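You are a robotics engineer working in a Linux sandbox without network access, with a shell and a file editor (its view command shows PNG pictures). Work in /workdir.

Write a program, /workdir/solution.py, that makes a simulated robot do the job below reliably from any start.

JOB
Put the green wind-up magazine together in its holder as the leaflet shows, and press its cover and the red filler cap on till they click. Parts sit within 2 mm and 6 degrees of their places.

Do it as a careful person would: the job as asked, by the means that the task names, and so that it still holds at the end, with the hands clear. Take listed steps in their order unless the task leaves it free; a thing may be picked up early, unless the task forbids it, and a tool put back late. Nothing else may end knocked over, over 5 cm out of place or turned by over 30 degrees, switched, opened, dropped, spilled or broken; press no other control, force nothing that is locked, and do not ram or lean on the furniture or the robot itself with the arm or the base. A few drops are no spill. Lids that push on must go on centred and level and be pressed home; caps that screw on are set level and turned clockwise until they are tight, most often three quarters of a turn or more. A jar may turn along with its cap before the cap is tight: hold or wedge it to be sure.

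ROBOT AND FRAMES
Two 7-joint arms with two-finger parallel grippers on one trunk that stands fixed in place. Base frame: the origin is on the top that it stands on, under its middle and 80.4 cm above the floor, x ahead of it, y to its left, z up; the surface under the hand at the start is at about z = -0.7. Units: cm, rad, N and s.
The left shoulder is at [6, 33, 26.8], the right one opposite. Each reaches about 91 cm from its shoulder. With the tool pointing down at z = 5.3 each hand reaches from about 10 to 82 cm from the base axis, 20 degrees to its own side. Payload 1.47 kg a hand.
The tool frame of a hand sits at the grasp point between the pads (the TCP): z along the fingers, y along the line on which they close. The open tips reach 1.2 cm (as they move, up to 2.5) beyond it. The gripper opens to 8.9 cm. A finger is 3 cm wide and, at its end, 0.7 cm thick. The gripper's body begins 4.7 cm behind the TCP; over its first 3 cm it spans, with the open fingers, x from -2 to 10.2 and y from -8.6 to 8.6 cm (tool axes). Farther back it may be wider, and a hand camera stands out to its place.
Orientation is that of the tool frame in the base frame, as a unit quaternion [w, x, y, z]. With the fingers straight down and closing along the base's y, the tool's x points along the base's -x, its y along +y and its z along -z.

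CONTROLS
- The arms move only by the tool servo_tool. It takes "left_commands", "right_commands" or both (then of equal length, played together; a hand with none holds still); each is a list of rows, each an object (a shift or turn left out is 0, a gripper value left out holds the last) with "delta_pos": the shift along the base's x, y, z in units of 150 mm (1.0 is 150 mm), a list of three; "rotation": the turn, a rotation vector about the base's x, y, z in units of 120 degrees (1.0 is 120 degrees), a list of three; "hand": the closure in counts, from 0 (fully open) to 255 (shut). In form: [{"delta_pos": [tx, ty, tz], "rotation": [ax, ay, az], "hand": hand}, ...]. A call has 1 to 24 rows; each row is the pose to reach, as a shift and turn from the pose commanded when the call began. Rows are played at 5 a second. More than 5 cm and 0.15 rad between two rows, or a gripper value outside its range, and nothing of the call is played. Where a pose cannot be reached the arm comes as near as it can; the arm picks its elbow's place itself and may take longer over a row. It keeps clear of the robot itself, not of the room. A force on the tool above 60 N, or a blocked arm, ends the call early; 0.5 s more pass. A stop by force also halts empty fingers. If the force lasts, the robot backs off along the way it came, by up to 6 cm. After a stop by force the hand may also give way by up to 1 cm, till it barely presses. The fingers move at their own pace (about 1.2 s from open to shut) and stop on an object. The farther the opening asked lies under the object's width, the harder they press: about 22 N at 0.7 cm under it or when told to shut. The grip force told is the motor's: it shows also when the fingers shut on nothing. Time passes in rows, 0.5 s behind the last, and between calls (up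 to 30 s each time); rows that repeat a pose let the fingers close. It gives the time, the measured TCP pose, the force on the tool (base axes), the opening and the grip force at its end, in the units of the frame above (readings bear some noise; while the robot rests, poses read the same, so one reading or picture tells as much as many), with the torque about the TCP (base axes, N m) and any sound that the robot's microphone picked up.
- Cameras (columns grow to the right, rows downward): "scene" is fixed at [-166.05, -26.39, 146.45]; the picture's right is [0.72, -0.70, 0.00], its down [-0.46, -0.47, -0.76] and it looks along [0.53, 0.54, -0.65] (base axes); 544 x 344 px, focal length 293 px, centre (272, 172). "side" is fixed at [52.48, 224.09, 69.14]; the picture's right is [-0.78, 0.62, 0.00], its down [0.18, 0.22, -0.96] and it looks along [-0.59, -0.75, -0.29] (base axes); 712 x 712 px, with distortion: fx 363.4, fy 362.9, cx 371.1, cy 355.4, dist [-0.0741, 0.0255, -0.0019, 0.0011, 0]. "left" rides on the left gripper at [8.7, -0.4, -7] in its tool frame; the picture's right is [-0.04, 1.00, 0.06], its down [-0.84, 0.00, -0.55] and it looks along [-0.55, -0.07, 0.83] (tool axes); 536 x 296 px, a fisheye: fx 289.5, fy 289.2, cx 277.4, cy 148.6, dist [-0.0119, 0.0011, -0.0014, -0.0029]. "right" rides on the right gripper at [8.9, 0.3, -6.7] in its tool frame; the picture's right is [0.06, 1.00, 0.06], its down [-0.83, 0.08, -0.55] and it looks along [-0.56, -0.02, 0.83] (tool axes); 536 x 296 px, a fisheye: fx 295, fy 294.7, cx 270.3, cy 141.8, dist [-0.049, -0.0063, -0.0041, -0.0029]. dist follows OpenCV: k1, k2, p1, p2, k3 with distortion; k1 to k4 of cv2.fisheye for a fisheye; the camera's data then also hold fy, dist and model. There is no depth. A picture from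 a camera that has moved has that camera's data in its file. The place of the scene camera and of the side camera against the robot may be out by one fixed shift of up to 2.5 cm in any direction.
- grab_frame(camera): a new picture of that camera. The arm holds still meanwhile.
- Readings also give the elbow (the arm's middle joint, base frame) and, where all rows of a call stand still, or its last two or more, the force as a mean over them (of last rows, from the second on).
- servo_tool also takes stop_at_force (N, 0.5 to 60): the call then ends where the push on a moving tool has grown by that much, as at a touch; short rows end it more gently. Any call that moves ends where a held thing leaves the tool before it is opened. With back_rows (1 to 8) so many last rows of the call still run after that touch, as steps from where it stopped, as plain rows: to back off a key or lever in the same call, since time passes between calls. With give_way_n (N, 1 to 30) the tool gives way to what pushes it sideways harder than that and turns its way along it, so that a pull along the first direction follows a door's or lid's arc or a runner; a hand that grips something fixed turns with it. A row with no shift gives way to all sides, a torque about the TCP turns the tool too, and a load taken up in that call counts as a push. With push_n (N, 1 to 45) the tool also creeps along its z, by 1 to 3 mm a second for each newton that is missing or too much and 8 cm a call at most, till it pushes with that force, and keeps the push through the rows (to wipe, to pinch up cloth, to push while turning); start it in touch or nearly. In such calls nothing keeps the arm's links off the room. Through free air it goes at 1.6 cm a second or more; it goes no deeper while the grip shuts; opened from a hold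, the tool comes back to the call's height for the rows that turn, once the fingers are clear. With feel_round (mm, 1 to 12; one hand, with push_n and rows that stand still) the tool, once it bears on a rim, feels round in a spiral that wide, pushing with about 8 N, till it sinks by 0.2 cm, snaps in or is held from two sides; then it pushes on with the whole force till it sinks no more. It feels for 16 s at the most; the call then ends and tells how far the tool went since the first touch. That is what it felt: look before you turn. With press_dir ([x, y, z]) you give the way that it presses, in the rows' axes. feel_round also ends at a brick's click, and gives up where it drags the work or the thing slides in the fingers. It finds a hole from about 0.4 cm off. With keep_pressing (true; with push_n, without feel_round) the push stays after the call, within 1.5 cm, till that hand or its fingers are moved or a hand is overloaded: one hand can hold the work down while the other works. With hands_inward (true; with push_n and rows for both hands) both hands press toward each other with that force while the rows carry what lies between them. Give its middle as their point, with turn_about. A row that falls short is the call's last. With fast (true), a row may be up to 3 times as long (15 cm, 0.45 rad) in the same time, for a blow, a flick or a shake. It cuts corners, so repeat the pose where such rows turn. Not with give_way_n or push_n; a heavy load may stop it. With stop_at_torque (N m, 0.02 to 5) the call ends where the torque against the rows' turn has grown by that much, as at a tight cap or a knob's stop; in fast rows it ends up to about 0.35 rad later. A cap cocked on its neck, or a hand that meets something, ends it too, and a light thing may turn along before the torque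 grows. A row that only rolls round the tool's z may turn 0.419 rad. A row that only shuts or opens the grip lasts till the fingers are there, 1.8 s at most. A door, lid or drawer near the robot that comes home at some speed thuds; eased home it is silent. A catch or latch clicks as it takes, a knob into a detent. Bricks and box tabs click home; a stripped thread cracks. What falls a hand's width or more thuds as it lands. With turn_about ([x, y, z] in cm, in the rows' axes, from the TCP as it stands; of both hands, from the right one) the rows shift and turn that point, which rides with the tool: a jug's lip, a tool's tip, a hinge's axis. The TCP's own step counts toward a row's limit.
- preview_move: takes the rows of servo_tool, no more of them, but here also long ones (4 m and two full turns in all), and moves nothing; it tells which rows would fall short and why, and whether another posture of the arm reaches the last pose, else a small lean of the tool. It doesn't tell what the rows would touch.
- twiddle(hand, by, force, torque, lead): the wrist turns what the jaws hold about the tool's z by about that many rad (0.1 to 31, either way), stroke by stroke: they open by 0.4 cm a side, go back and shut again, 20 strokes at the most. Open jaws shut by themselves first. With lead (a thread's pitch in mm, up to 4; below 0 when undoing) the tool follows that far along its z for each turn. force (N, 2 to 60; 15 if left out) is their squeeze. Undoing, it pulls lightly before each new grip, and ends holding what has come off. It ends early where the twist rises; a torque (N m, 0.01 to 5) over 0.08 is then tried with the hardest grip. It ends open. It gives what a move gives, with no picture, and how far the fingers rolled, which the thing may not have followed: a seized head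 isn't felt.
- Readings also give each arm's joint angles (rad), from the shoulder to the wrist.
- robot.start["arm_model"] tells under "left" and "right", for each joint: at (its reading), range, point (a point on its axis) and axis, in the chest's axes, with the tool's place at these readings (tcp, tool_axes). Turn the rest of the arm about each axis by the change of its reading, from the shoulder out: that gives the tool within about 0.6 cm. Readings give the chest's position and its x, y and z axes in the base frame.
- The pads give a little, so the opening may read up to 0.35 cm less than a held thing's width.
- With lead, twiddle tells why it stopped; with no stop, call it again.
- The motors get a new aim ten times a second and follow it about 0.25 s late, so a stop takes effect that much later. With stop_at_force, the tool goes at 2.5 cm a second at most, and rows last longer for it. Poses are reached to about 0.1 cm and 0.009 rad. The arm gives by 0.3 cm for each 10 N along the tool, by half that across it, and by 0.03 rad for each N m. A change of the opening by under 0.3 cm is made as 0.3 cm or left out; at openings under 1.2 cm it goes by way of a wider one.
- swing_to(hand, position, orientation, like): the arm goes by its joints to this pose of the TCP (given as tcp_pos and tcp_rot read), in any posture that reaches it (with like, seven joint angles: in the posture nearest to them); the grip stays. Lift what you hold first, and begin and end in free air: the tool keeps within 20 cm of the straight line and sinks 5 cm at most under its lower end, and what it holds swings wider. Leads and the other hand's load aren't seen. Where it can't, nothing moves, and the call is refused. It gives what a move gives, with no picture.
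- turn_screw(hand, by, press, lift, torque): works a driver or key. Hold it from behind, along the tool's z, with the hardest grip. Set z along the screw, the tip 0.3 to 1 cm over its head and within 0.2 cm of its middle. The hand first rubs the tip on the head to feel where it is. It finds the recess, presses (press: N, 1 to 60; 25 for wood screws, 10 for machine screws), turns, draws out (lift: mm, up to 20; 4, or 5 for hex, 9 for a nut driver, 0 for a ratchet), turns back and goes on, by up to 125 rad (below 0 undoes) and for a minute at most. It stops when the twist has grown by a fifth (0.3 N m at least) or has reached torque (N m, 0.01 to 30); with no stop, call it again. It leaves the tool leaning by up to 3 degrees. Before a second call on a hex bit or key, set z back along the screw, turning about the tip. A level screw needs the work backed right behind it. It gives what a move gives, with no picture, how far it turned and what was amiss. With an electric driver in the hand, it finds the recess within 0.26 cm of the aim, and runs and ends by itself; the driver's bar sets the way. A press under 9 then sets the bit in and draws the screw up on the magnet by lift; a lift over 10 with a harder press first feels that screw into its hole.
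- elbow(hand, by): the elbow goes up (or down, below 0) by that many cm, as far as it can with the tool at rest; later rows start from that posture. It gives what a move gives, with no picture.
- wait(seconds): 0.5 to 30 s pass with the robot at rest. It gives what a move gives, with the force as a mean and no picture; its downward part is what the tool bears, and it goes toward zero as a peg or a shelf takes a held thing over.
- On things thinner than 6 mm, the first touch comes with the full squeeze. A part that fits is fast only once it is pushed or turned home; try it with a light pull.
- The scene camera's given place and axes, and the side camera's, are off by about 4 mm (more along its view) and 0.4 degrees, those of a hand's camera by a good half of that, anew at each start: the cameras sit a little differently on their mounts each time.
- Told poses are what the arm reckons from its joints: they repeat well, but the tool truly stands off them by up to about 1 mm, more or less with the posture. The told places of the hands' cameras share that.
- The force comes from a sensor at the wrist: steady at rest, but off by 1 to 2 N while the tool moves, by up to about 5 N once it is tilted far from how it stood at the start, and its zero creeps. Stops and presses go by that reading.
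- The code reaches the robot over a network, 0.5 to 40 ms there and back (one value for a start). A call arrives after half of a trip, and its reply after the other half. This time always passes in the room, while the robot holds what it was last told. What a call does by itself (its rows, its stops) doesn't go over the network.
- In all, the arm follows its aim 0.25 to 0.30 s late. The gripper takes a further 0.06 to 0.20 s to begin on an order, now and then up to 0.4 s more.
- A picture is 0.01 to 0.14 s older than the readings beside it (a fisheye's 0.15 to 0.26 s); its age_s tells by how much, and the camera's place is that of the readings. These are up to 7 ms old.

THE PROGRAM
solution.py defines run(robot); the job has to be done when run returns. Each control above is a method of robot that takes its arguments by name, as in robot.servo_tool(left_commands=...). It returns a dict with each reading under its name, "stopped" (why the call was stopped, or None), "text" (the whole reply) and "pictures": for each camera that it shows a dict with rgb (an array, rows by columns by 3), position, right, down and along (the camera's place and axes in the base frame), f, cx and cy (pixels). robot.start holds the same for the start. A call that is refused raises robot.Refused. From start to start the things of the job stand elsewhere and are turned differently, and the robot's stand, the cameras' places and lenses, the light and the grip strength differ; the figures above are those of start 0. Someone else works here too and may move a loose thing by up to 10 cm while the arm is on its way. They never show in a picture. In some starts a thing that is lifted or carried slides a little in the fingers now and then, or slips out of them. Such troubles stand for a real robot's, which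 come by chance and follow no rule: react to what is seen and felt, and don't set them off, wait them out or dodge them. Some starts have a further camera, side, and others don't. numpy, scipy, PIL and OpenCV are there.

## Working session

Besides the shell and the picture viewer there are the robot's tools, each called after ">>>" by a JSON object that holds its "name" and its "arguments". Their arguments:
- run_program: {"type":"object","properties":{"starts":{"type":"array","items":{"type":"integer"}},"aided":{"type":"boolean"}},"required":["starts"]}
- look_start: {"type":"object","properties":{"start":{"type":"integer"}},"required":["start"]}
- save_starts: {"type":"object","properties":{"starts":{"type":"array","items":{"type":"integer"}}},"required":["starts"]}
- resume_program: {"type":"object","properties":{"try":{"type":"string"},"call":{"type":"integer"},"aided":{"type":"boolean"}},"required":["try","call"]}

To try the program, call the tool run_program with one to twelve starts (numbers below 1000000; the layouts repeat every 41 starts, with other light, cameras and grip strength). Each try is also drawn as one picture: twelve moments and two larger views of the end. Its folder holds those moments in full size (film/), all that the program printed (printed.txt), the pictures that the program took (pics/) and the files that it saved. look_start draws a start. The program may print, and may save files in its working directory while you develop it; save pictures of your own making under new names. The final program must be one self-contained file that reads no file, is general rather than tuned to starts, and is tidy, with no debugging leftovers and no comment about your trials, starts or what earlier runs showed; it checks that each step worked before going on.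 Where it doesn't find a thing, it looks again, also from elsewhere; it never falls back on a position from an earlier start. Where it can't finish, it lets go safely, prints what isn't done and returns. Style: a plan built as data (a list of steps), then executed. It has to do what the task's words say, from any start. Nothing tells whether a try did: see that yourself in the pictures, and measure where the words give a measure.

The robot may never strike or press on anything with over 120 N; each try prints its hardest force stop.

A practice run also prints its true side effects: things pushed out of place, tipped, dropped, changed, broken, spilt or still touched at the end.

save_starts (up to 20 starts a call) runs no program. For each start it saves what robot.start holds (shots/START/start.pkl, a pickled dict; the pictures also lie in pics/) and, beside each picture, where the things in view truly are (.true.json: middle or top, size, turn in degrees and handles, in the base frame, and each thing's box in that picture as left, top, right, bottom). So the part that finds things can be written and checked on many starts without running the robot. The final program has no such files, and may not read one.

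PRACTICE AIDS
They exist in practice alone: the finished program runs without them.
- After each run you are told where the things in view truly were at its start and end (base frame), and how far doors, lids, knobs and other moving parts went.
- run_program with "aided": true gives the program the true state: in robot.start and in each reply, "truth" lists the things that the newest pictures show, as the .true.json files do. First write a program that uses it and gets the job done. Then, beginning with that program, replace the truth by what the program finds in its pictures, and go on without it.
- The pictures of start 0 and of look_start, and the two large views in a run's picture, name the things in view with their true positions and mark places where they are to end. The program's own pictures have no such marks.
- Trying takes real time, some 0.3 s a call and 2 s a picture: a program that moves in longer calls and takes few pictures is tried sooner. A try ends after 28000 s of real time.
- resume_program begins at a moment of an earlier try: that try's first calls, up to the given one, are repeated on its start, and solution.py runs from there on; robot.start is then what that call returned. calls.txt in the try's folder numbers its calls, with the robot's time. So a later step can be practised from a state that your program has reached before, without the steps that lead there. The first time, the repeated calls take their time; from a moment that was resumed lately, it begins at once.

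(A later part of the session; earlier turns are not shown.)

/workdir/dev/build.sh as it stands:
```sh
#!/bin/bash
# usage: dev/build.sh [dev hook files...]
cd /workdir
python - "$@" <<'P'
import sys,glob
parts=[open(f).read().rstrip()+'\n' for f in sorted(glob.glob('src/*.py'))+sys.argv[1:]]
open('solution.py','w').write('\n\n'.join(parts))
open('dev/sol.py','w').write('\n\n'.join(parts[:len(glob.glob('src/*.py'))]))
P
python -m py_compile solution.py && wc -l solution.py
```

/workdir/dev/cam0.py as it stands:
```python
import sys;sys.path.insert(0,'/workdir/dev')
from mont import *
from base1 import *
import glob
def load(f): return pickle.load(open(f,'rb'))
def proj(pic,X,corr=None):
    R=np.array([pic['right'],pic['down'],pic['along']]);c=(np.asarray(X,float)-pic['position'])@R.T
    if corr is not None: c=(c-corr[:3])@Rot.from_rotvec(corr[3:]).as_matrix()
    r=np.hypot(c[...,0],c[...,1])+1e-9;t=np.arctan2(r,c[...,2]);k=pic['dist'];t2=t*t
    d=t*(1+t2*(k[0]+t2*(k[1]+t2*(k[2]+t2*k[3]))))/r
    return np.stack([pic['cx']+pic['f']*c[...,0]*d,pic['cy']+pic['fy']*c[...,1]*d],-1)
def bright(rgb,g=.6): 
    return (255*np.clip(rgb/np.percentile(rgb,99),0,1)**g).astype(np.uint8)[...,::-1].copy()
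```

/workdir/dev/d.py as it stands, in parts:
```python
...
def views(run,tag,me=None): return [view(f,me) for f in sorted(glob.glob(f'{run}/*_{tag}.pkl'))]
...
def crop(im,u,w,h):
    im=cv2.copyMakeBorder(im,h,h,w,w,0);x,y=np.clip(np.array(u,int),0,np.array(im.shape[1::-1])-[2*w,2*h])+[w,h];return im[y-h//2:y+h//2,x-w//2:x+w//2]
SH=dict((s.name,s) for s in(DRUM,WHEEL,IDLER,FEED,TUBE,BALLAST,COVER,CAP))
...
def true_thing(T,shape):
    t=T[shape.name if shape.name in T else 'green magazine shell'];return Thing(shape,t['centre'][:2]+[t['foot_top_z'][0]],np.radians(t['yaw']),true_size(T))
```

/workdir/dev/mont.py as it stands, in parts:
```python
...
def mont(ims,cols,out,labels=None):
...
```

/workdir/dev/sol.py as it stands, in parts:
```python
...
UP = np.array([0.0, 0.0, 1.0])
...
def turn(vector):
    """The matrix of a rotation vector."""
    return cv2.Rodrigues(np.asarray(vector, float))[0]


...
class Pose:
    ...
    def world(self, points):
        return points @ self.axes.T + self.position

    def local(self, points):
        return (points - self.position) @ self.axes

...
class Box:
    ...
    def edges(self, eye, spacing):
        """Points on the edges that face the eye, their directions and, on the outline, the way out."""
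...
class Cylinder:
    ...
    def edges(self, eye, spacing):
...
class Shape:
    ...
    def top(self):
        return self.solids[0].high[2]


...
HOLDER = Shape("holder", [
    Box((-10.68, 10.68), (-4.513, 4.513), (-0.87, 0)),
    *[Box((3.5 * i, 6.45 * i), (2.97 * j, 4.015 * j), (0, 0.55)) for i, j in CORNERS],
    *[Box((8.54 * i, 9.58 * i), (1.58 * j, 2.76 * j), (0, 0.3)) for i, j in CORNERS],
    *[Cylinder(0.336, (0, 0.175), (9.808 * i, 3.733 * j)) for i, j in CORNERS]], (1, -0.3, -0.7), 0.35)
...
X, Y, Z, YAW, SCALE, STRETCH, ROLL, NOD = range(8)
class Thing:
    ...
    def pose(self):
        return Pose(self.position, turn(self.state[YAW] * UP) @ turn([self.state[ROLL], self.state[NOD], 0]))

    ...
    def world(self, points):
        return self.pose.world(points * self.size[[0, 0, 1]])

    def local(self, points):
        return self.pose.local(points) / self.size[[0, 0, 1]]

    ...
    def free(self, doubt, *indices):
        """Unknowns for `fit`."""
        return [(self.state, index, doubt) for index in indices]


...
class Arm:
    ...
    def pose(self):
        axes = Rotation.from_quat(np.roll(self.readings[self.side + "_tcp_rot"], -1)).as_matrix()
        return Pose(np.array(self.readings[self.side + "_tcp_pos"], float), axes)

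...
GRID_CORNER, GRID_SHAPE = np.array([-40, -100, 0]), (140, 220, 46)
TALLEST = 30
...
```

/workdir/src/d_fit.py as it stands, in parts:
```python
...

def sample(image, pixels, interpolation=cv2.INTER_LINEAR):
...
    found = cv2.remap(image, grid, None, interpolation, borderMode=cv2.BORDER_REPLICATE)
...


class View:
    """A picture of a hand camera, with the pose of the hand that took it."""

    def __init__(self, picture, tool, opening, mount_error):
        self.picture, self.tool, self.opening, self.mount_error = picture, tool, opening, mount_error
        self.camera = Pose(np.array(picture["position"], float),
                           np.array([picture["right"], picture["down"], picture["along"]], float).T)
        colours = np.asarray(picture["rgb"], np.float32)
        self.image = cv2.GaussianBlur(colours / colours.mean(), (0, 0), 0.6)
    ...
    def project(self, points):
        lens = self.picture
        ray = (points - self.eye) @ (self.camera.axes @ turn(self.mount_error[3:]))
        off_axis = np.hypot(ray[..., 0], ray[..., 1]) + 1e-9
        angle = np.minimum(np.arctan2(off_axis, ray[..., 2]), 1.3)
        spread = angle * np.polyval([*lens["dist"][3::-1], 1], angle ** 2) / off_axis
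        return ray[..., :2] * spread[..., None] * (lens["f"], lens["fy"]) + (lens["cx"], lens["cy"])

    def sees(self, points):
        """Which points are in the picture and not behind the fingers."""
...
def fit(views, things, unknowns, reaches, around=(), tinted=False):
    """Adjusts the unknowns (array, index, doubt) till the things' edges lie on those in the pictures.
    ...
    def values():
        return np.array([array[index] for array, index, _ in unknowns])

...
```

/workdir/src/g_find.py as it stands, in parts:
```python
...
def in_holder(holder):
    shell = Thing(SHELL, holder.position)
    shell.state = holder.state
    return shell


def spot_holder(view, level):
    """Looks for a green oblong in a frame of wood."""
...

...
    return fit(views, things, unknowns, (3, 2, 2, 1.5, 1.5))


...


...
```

View /workdir/dev/a.png

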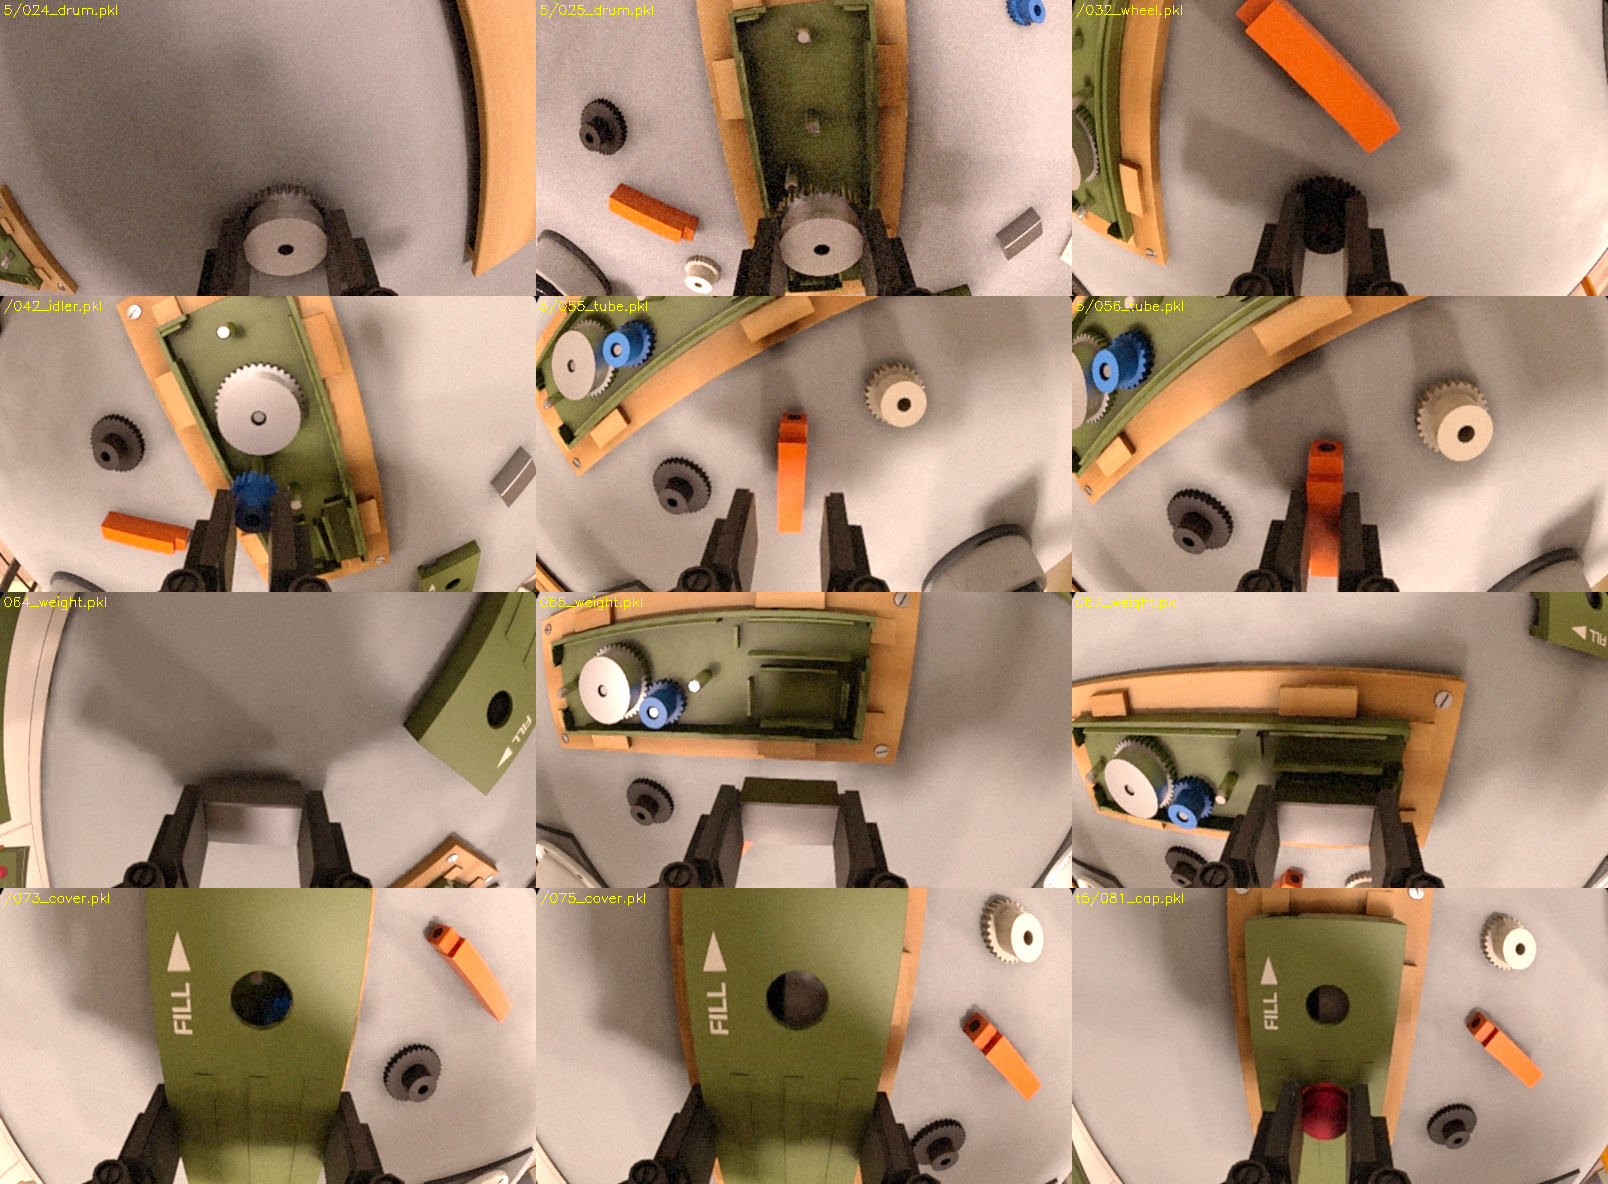

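```bash
cd /workdir
cat >> src/g_find.py <<'E'


def bare_bench(view):
    """Which pixels show the plain bench top."""
    colours = np.log(cv2.GaussianBlur(view.image, (0, 0), 1.2) + 0.1)
    slope = np.linalg.norm(np.gradient(colours, axis=(0, 1)), axis=(0, 3))
    smooth = ndimage.binary_erosion(slope < 0.025 + 2.5 * np.percentile(slope, 25), iterations=2, border_value=1)
    hue = np.diff(cv2.GaussianBlur(colours, (0, 0), 2), axis=2)
    lit = smooth & (view.image.mean(2) > 0.25)
    bare = lit & (np.linalg.norm(hue - np.median(hue[:, 120:-120][lit[:, 120:-120]], axis=0), axis=2) < 0.14)
    patches = ndimage.label(bare)[0]
    return ndimage.binary_dilation(bare & (np.bincount(patches.ravel())[patches] > 5000), iterations=3)


def carve_relief(views, level, low_things):
    """The height of what stands on the bench: space through which the bench is seen is empty."""
    cells = np.stack(np.meshgrid(*map(np.arange, (*GRID_SHAPE[:2], TALLEST + 1)), indexing="ij"), -1)
    points = cells + GRID_CORNER + level * UP
    near = np.all(np.abs(low_things[0].pose.local(points)) < (62, 40, 50), axis=-1)
    seen, empty = np.zeros((2, *near.shape), int)
    for view in views:
        bare = bare_bench(view).astype(np.uint8)
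        for thing in low_things:
            outline = thing.world(thing.edges(view.eye, 1.0)[:, 0])
            if view.sees(outline).any():
                outline = cv2.convexHull(view.project(outline).astype(np.int32))
                cv2.polylines(cv2.fillConvexPoly(bare, outline, 1), [outline], True, 1, 10)
        visible = view.sees(points[near])
        seen[near] += visible
        empty[near] += visible * sample(bare, view.project(points[near]), cv2.INTER_NEAREST)
    solid = empty == 0
    standing = np.cumprod(solid, axis=2).astype(bool)
    floating = ndimage.binary_opening(solid & (seen > 1) & (cells[..., 2] < 18), np.ones((2, 2, 2)))
    return ndimage.grey_opening(((standing | floating) * (cells[..., 2] + 1)).max(2), 2)
E
python - <<'E'
d=open('/workdir/src/d_fit.py').read()
i=d.index('def sample');j=d.index('class View')
d=d[:i]+'''def sample(image, pixels, interpolation=cv2.INTER_LINEAR):
    count = pixels.size // 2
    grid = np.resize(pixels.astype(np.float32), (count // 256 + 1, 256, 2))
    found = cv2.remap(image, grid, None, interpolation, borderMode=cv2.BORDER_REPLICATE)
    return found.reshape(-1, *image.shape[2:])[:count].reshape(pixels.shape[:-1] + image.shape[2:])


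'''+d[j:]
open('/workdir/src/d_fit.py','w').write(d)
g=open('/workdir/src/g_find.py').read()
i=g.index('def calibrate');j=g.index('def bare_bench')
g=g[:i]+'''def calibrate(views, holder, unknowns):
    """Fits those unknowns of the holder together with the errors in the cameras' mountings."""
    things = [holder, in_holder(holder)]
    for error in {id(view.mount_error): view.mount_error for view in views}.values():
        unknowns = unknowns + [(error, index, 0.2 if index < 3 else 0.004) for index in range(6)]
    fit(views, things, unknowns, (14, 10, 7, 5, 3, 2), tinted=True)
    return fit(views, things, unknowns, (3, 2, 2, 1.5, 1.5))


'''+g[j:]
open('/workdir/src/g_find.py','w').write(g)
E
dev/build.sh
cat > dev/t11.py <<'E'
from d import *
def prep(run):
    me={h:np.zeros(6) for h in('left','right')}
    V=views(run,'first',me)+views(run,'over',me)
    if len(V)<5: return None
    for v in V:
        h=spot_holder(v,-.5)
        if h: break
    calibrate(V,h,h.free(1,X,Y,Z)+h.free(.05,YAW,SCALE));return V,h,V[-1].T
if __name__=='__main__':
  ims=[];L=[];bm=[]
  for run in sorted(glob.glob('runs/009*')+glob.glob('runs/010*'))[:13]:
    r=prep(run)
    if not r: continue
    V,h,T=r;tr=true_thing(T,HOLDER);t0=time.time()
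    H=carve_relief(V,h.state[2]-.87,[h]+[true_thing(T,s) for s in SH.values()]);print(run,(h.state-tr.state)[:5],'%.1f'%(time.time()-t0))
    im=cv2.resize(cv2.applyColorMap((H*8).astype(np.uint8),cv2.COLORMAP_TURBO)[::-1,::-1],None,fx=3,fy=3,interpolation=0)
    P=lambda x,y:(int((119.5-y)*3),int((99.5-x)*3))
    for n,t in T.items():
        if 'centre' not in t: continue
        Q=turn(np.radians(t['yaw'])*UP)[:2,:2];cv2.polylines(im,[np.array([P(*(t['centre'][:2]+Q@(np.array(k)*t['size'][:2])/2)) for k in((1,1),(1,-1),(-1,-1),(-1,1))])],True,(255,255,255))
    ims.append(crop(im,P(*h.state[:2]),390,300));L.append(run[9:])
    for v in V[-3:-2]:
        b=bright(v.picture['rgb'],.8);b[bare_bench(v)]//=np.uint8([1,2,2]);bm.append(cv2.resize(b,(390,215)))
  mont(ims,4,'dev/a.png',L);mont(bm,4,'dev/b.png',L)
E
python dev/t11.py
```

```text
1036 solution.py
runs/009_start0 [ 0.048 -0.001 -0.237  0.008  0.003] 1.3
runs/009_start27 [ 0.077 -0.042  0.125 -0.005 -0.001] 1.4
runs/010_start1 [ 0.026  0.048  0.316 -0.001  0.001] 1.4
runs/010_start2 [0.054 0.133 0.379 0.004 0.   ] 1.3
runs/010_start29 [ 0.099  0.039 -0.49   0.004  0.002] 1.4
runs/010_start3 [-0.008  0.015 -0.093 -0.003 -0.001] 1.4
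runs/010_start31 [ 0.081  0.022  0.183 -0.008  0.003] 1.6
runs/010_start4 [-0.027  0.054 -0.069  0.008  0.007] 1.4
runs/010_start5 [ 0.015  0.116 -0.327  0.007  0.004] 1.2
runs/010_start6 [ 0.017  0.098  0.318 -0.006  0.002] 1.4
runs/010_start7 [ 0.03   0.116 -0.017  0.007  0.002] 1.6
```

View /workdir/dev/a.png

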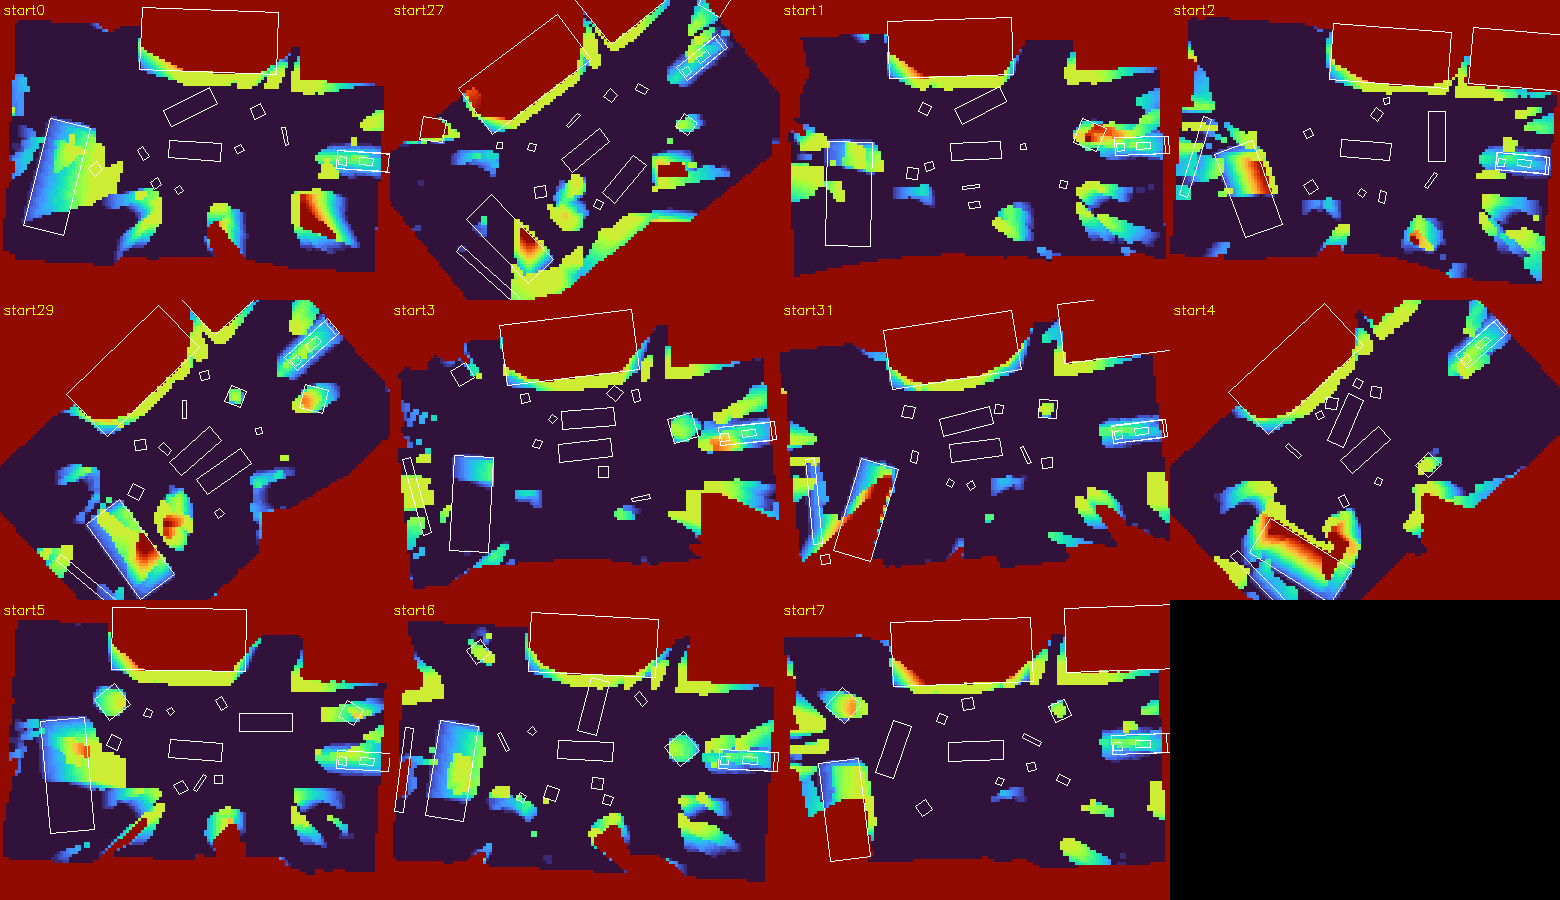

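View /workdir/dev/b.png

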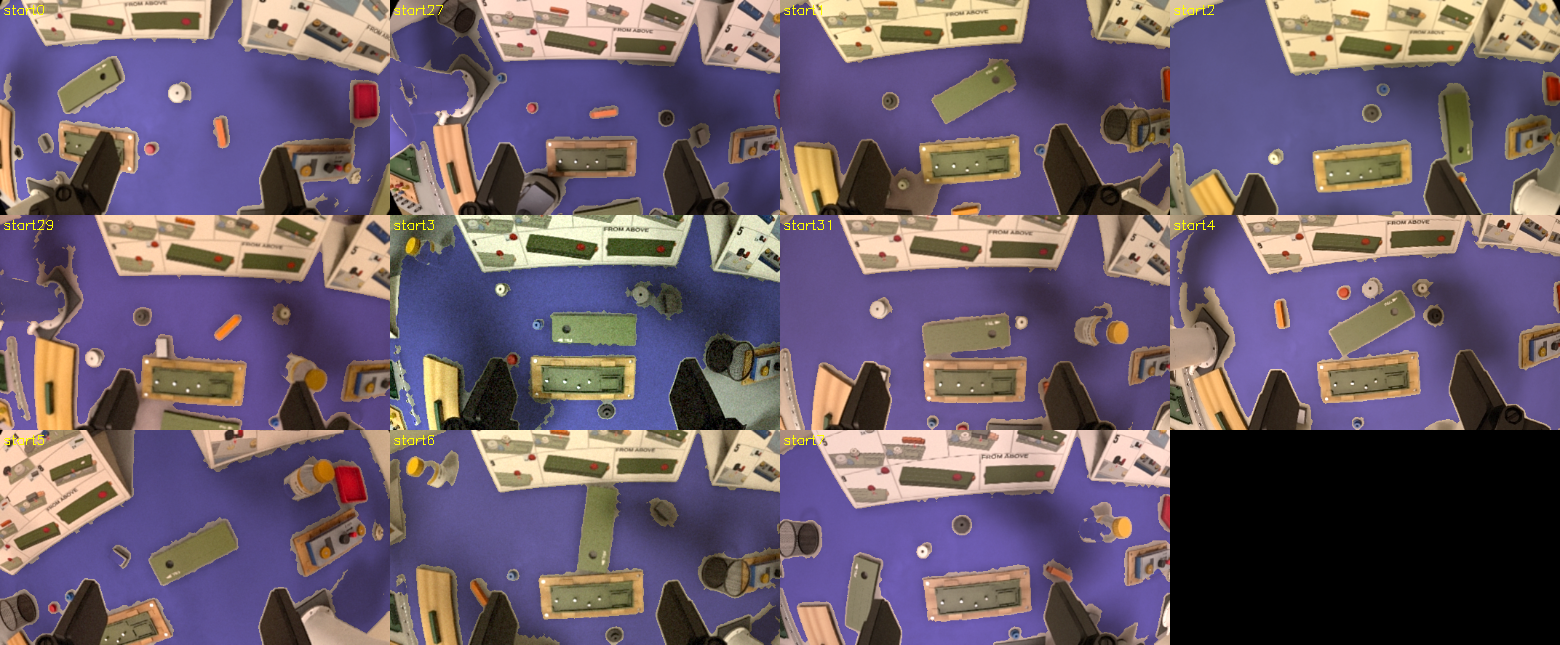

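```bash
cd /workdir && ls && wc -l src/*.py dev/*.py && cat dev/build.sh
```

```text
__pycache__
dev
pics
runs
shots
solution.py
src
start0
    76 src/a_head.py
    73 src/b_solids.py
    98 src/c_shapes.py
   115 src/d_fit.py
   177 src/e_arm.py
    97 src/f_space.py
    91 src/g_find.py
   128 src/h_bench.py
   165 src/i_job.py
    55 dev/base0.py
    84 dev/base1.py
    13 dev/cam0.py
    19 dev/d.py
    27 dev/fake.py
    72 dev/fit0.py
     6 dev/h_collect.py
     9 dev/h_exp.py
    27 dev/h_log.py
    10 dev/h_swing.py
     9 dev/h_truth.py
    33 dev/layouts.py
    16 dev/mont.py
  1036 dev/sol.py
     6 dev/t1.py
    15 dev/t10.py
    25 dev/t11.py
    28 dev/t2.py
    31 dev/t3.py
    11 dev/t4.py
    43 dev/t5.py
    19 dev/t6.py
    28 dev/t7.py
    26 dev/t8.py
    16 dev/t9.py
  2684 total
#!/bin/bash
# usage: dev/build.sh [dev hook files...]
cd /workdir
python - "$@" <<'P'
import sys,glob
parts=[open(f).read().rstrip()+'\n' for f in sorted(glob.glob('src/*.py'))+sys.argv[1:]]
open('solution.py','w').write('\n\n'.join(parts))
open('dev/sol.py','w').write('\n\n'.join(parts[:len(glob.glob('src/*.py'))]))
P
python -m py_compile solution.py && wc -l solution.py
```

```bash
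cd /workdir && cat src/a_head.py src/b_solids.py src/c_shapes.py
```

```text
"""Assembles the green wind-up magazine in its holder.

The hand cameras survey the bench, are calibrated on the holder, and measure
every part by fitting its edges. Lengths are in cm, angles in rad, forces in N.
"""
from copy import copy
from dataclasses import dataclass
from itertools import product

import cv2
import numpy as np
from scipy import ndimage
from scipy.spatial.transform import Rotation

UP = np.array([0.0, 0.0, 1.0])
FULL_OPENING = 8.88


class Trouble(Exception):
    """A step did not work."""


def turn(vector):
    """The matrix of a rotation vector."""
    return cv2.Rodrigues(np.asarray(vector, float))[0]


def turn_between(start, end):
    return Rotation.from_matrix(end @ start.T).as_rotvec()


def wrap(angle):
    return (angle + np.pi) % (2 * np.pi) - np.pi


def unit(vectors):
    return vectors / (np.linalg.norm(vectors, axis=-1, keepdims=True) + 1e-12)


def tool_axes(heading, pitch=0.0):
    """Fingers down, the camera's side toward `heading` and raised by `pitch`."""
    return turn([0, 0, heading]) @ turn([0, -pitch, 0]) @ np.diag([1.0, -1.0, -1.0])


def tip_reach(opening):
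    """How far the finger tips stand beyond the TCP; they swing on 5.5 cm links."""
    return np.sqrt(5.5 ** 2 - (opening / 2 - 0.89) ** 2) - 3.0


@dataclass
class Pose:
    position: np.ndarray
    axes: np.ndarray

    def shifted(self, shift):
        return Pose(self.position + shift, self.axes)

    def at_height(self, z):
        return Pose(np.r_[self.position[:2], z], self.axes)

    def world(self, points):
        return points @ self.axes.T + self.position

    def local(self, points):
        return (points - self.position) @ self.axes

    def carry(self, inner):
        """The pose that `inner`, given in this frame, has outside it."""
        return Pose(self.world(inner.position), self.axes @ inner.axes)

    def inverse(self):
        return Pose(self.local(np.zeros(3)), self.axes.T)

    def apart(self, other):
        """The distance to another pose, with a radian counted as 10 cm."""
        return np.linalg.norm(self.position - other.position) + 7 * np.linalg.norm(self.axes - other.axes)
# ---------------------------------------------------------------- solids

class Box:
    def __init__(self, x, y, z):
        self.low, self.high = np.sort([x, y, z]).T.astype(float)

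    def edges(self, eye, spacing):
        """Points on the edges that face the eye, their directions and, on the outline, the way out."""
        bounds = np.array([self.low, self.high])
        facing = np.array([eye < self.low, eye > self.high])
        found = []
        for axis, i, j in product(range(3), (0, 1), (0, 1)):
            a, b = (axis + 1) % 3, (axis + 2) % 3
            length = self.high[axis] - self.low[axis]
            if length < 0.3 or not (facing[i, a] or facing[j, b]):
                continue
            count = max(2, int(length / spacing))
            rows = np.zeros((count, 3, 3))
            rows[:, 0, axis] = self.low[axis] + length * (np.arange(count) + 0.7) / (count + 0.4)
            rows[:, 0, a], rows[:, 0, b] = bounds[i, a], bounds[j, b]
            rows[:, 1, axis] = 1
            if facing[i, a] != facing[j, b]:
                rows[:, 2, a], rows[:, 2, b] = 2 * i - 1, 2 * j - 1
            found.append(rows)
        return np.concatenate(found) if found else np.zeros((0, 3, 3))

    def hides(self, points, eye, grow=-0.015):
        """Which points' lines of sight pass through the solid."""
        way = eye - points + 1e-9
        first, second = (self.low - grow - points) / way, (self.high + grow - points) / way
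        enter, leave = np.minimum(first, second).max(-1), np.maximum(first, second).min(-1)
        return (enter < leave) & (leave > 0) & (enter < 1)


class Cylinder:
    """Stands upright; with no height it is a circle, such as the mouth of a hole."""

    def __init__(self, radius, z, at=(0, 0)):
        self.radius, self.at = radius, np.array(at, float)
        self.low, self.high = np.r_[self.at - radius, z[0]], np.r_[self.at + radius, z[1]]

    def edges(self, eye, spacing):
        count = max(12, int(2 * np.pi * self.radius / spacing))
        angles = 2 * np.pi * np.arange(count) / count
        out = np.c_[np.cos(angles), np.sin(angles), np.zeros(count)]
        along = np.c_[-out[:, 1], out[:, 0], np.zeros(count)]
        toward = eye[:2] - self.at
        near = out[:, :2] @ toward > self.radius
        rim = np.r_[self.at, 0] + self.radius * out
        found = [np.stack([rim + self.high[2] * UP, along, out * ~near[:, None]], 1)]
        height = self.high[2] - self.low[2]
        if height > 0 and near.any():
            found.append(np.stack([rim + self.low[2] * UP, along, out], 1)[near])
            count = int(height / spacing)
            levels = self.low[2] + height * (np.arange(count) + 0.7) / (count + 0.4)
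            for side in (-1, 1):
                angle = np.arctan2(*toward[::-1]) + side * np.arccos(self.radius / np.hypot(*toward))
                rows = np.zeros((count, 3, 3))
                rows[:, 2, :2] = np.cos(angle), np.sin(angle)
                rows[:, 0] = np.c_[self.at + self.radius * rows[:, 2, :2], levels]
                rows[:, 1] = UP
                found.append(rows)
        return np.concatenate(found)

    def hides(self, points, eye, grow=-0.015):
        if self.high[2] - self.low[2] + 2 * grow <= 0:
            return np.zeros(len(points), bool)
        way = eye - points + 1e-9
        ends = np.array([self.low[2] - grow, self.high[2] + grow])
        enter, leave = np.sort((ends - points[:, 2:]) / way[:, 2:]).clip(0, 1).T
        flat, start = way[:, :2], points[:, :2] - self.at
        nearest = np.clip(-(start * flat).sum(1) / (flat * flat).sum(1), enter, leave)
        return (enter < leave) & (np.hypot(*(start + nearest[:, None] * flat).T) < self.radius + grow)
# ---------------------------------------------------------------- the kit

@dataclass(eq=False)
class Shape:
    """Solids at the kit's nominal size. `tint` weighs the log colours that set it off from its ground."""
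    name: str
    solids: list
    tint: tuple = None
    spacing: float = 0.15

    @property
    def top(self):
        return self.solids[0].high[2]


def gear(name, hub, disc, tint=None):
    return Shape(name, [Cylinder(hub, (0.57, 1.875)), Cylinder(disc, (0, 0.57)), Cylinder(0.295, (1.875, 1.875))], tint)


CORNERS = list(product((-1, 1), (-1, 1)))
PINS = [(-7.119, 0), (-3.483, 0), (-0.761, -1.144), (1.341, 0)]
FILLER_HOLE = (5.19, -0.19)
FLOOR, RIM = 0.25, 1.06

HOLDER = Shape("holder", [
    Box((-10.68, 10.68), (-4.513, 4.513), (-0.87, 0)),
    *[Box((3.5 * i, 6.45 * i), (2.97 * j, 4.015 * j), (0, 0.55)) for i, j in CORNERS],
    *[Box((8.54 * i, 9.58 * i), (1.58 * j, 2.76 * j), (0, 0.3)) for i, j in CORNERS],
    *[Cylinder(0.336, (0, 0.175), (9.808 * i, 3.733 * j)) for i, j in CORNERS]], (1, -0.3, -0.7), 0.35)
SHELL = Shape("shell", [
    Box((-8.47, 8.47), (-2.89, 2.89), (0, FLOOR)),
    *[Box((-8.47, 8.47), (2.65 * j, 2.89 * j), (0, RIM)) for j in (-1, 1)],
    *[Box((-8.47, -8.23), (1.35 * j, 2.89 * j), (0, RIM)) for j in (-1, 1)],
    Box((8.23, 8.47), (-2.89, 1.06), (0, RIM)), Box((8.0, 8.14), (-2.4, 0.6), (0, 1.28)),
    Box((-6.8, 2.2), (2.46, 2.6), (0, 1.28)), Box((-6.8, 7.6), (-2.6, -2.46), (0, 1.28)),
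    Box((3.42, 7.6), (0.9, 1.1), (0, 0.88)), Box((3.42, 7.6), (2.4, 2.6), (0, 0.88)),
    Box((3.9, 7.1), (0.3, 0.5), (0, 0.88)), Box((3.9, 7.1), (-2.22, -2.03), (0, 0.88)),
    Box((3.33, 3.53), (-1.65, -0.05), (0, 0.88)), Box((7.43, 7.65), (-1.65, -0.05), (0, 0.88)),
    *[Cylinder(0.2, (2.08, 2.08), pin) for pin in PINS]], (-1.6, 1.6, 0), 0.3)
DRUM = gear("spring drum", 1.648, 1.92)
WHEEL = gear("winding wheel", 0.85, 1.72)
IDLER = gear("idler gear", 0.71, 1.02, (-0.7, 0, 0.7))
FEED = gear("feed gear", 1.0, 1.33)
TUBE = Shape("orange feed tube", [Box((-2.95, 2.3), (-0.6, 0.6), (0, 1.875)),
                                  Box((2.2, 2.95), (-0.53, 0.53), (0.2, 1.4))], (0.7, 0, -0.7))
BALLAST = Shape("ballast weight", [Box((-1.9, 1.9), (-1.1, 1.1), (0, 1.875))])
COVER = Shape("green magazine cover", [Box((-8.47, 8.47), (-2.88, 2.88), (0, 1.585)),
                                       Cylinder(0.824, (1.585, 1.585), FILLER_HOLE)], (-0.3, 1.5, -1.2), 0.25)
CAP = Shape("red filler cap", [Cylinder(0.905, (0.56, 1.56)), Cylinder(1.134, (0.33, 0.56))], (0.7, -0.7, 0))

X, Y, Z, YAW, SCALE, STRETCH, ROLL, NOD = range(8)


class Thing:
    """A shape at a place. SCALE is the size of its ground plan and STRETCH that of its height."""

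    def __init__(self, shape, position, yaw=0.0, size=(1.0, 1.0)):
        self.shape, self.state = shape, np.r_[position, yaw, size, 0.0, 0.0]

    @property
    def position(self):
        return self.state[:3].copy()

    @property
    def size(self):
        return self.state[[SCALE, STRETCH]]

    @property
    def pose(self):
        return Pose(self.position, turn(self.state[YAW] * UP) @ turn([self.state[ROLL], self.state[NOD], 0]))

    def moved_to(self, pose):
        moved = Thing(self.shape, pose.position, turn_between(np.eye(3), pose.axes)[2], self.size)
        moved.state[ROLL:] = turn_between(np.eye(3), moved.pose.axes.T @ pose.axes)[:2]
        return moved

    def world(self, points):
        return self.pose.world(points * self.size[[0, 0, 1]])

    def local(self, points):
        return self.pose.local(points) / self.size[[0, 0, 1]]

    def edges(self, eye, spacing=None):
        eye = self.local(eye)
        return np.concatenate([solid.edges(eye, spacing or self.shape.spacing) for solid in self.shape.solids])

    def hides(self, points, eye, grow=-0.015):
        points, eye = self.local(points), self.local(eye)
        return np.any([solid.hides(points, eye, grow) for solid in self.shape.solids], axis=0)

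    def spheres(self):
        """Its upper edges, as spheres of no radius."""
        points = self.world(self.edges(self.position + 500 * UP, 0.7)[:, 0])
        return np.c_[points, np.zeros(len(points))]

    def free(self, doubt, *indices):
        """Unknowns for `fit`."""
        return [(self.state, index, doubt) for index in indices]
```

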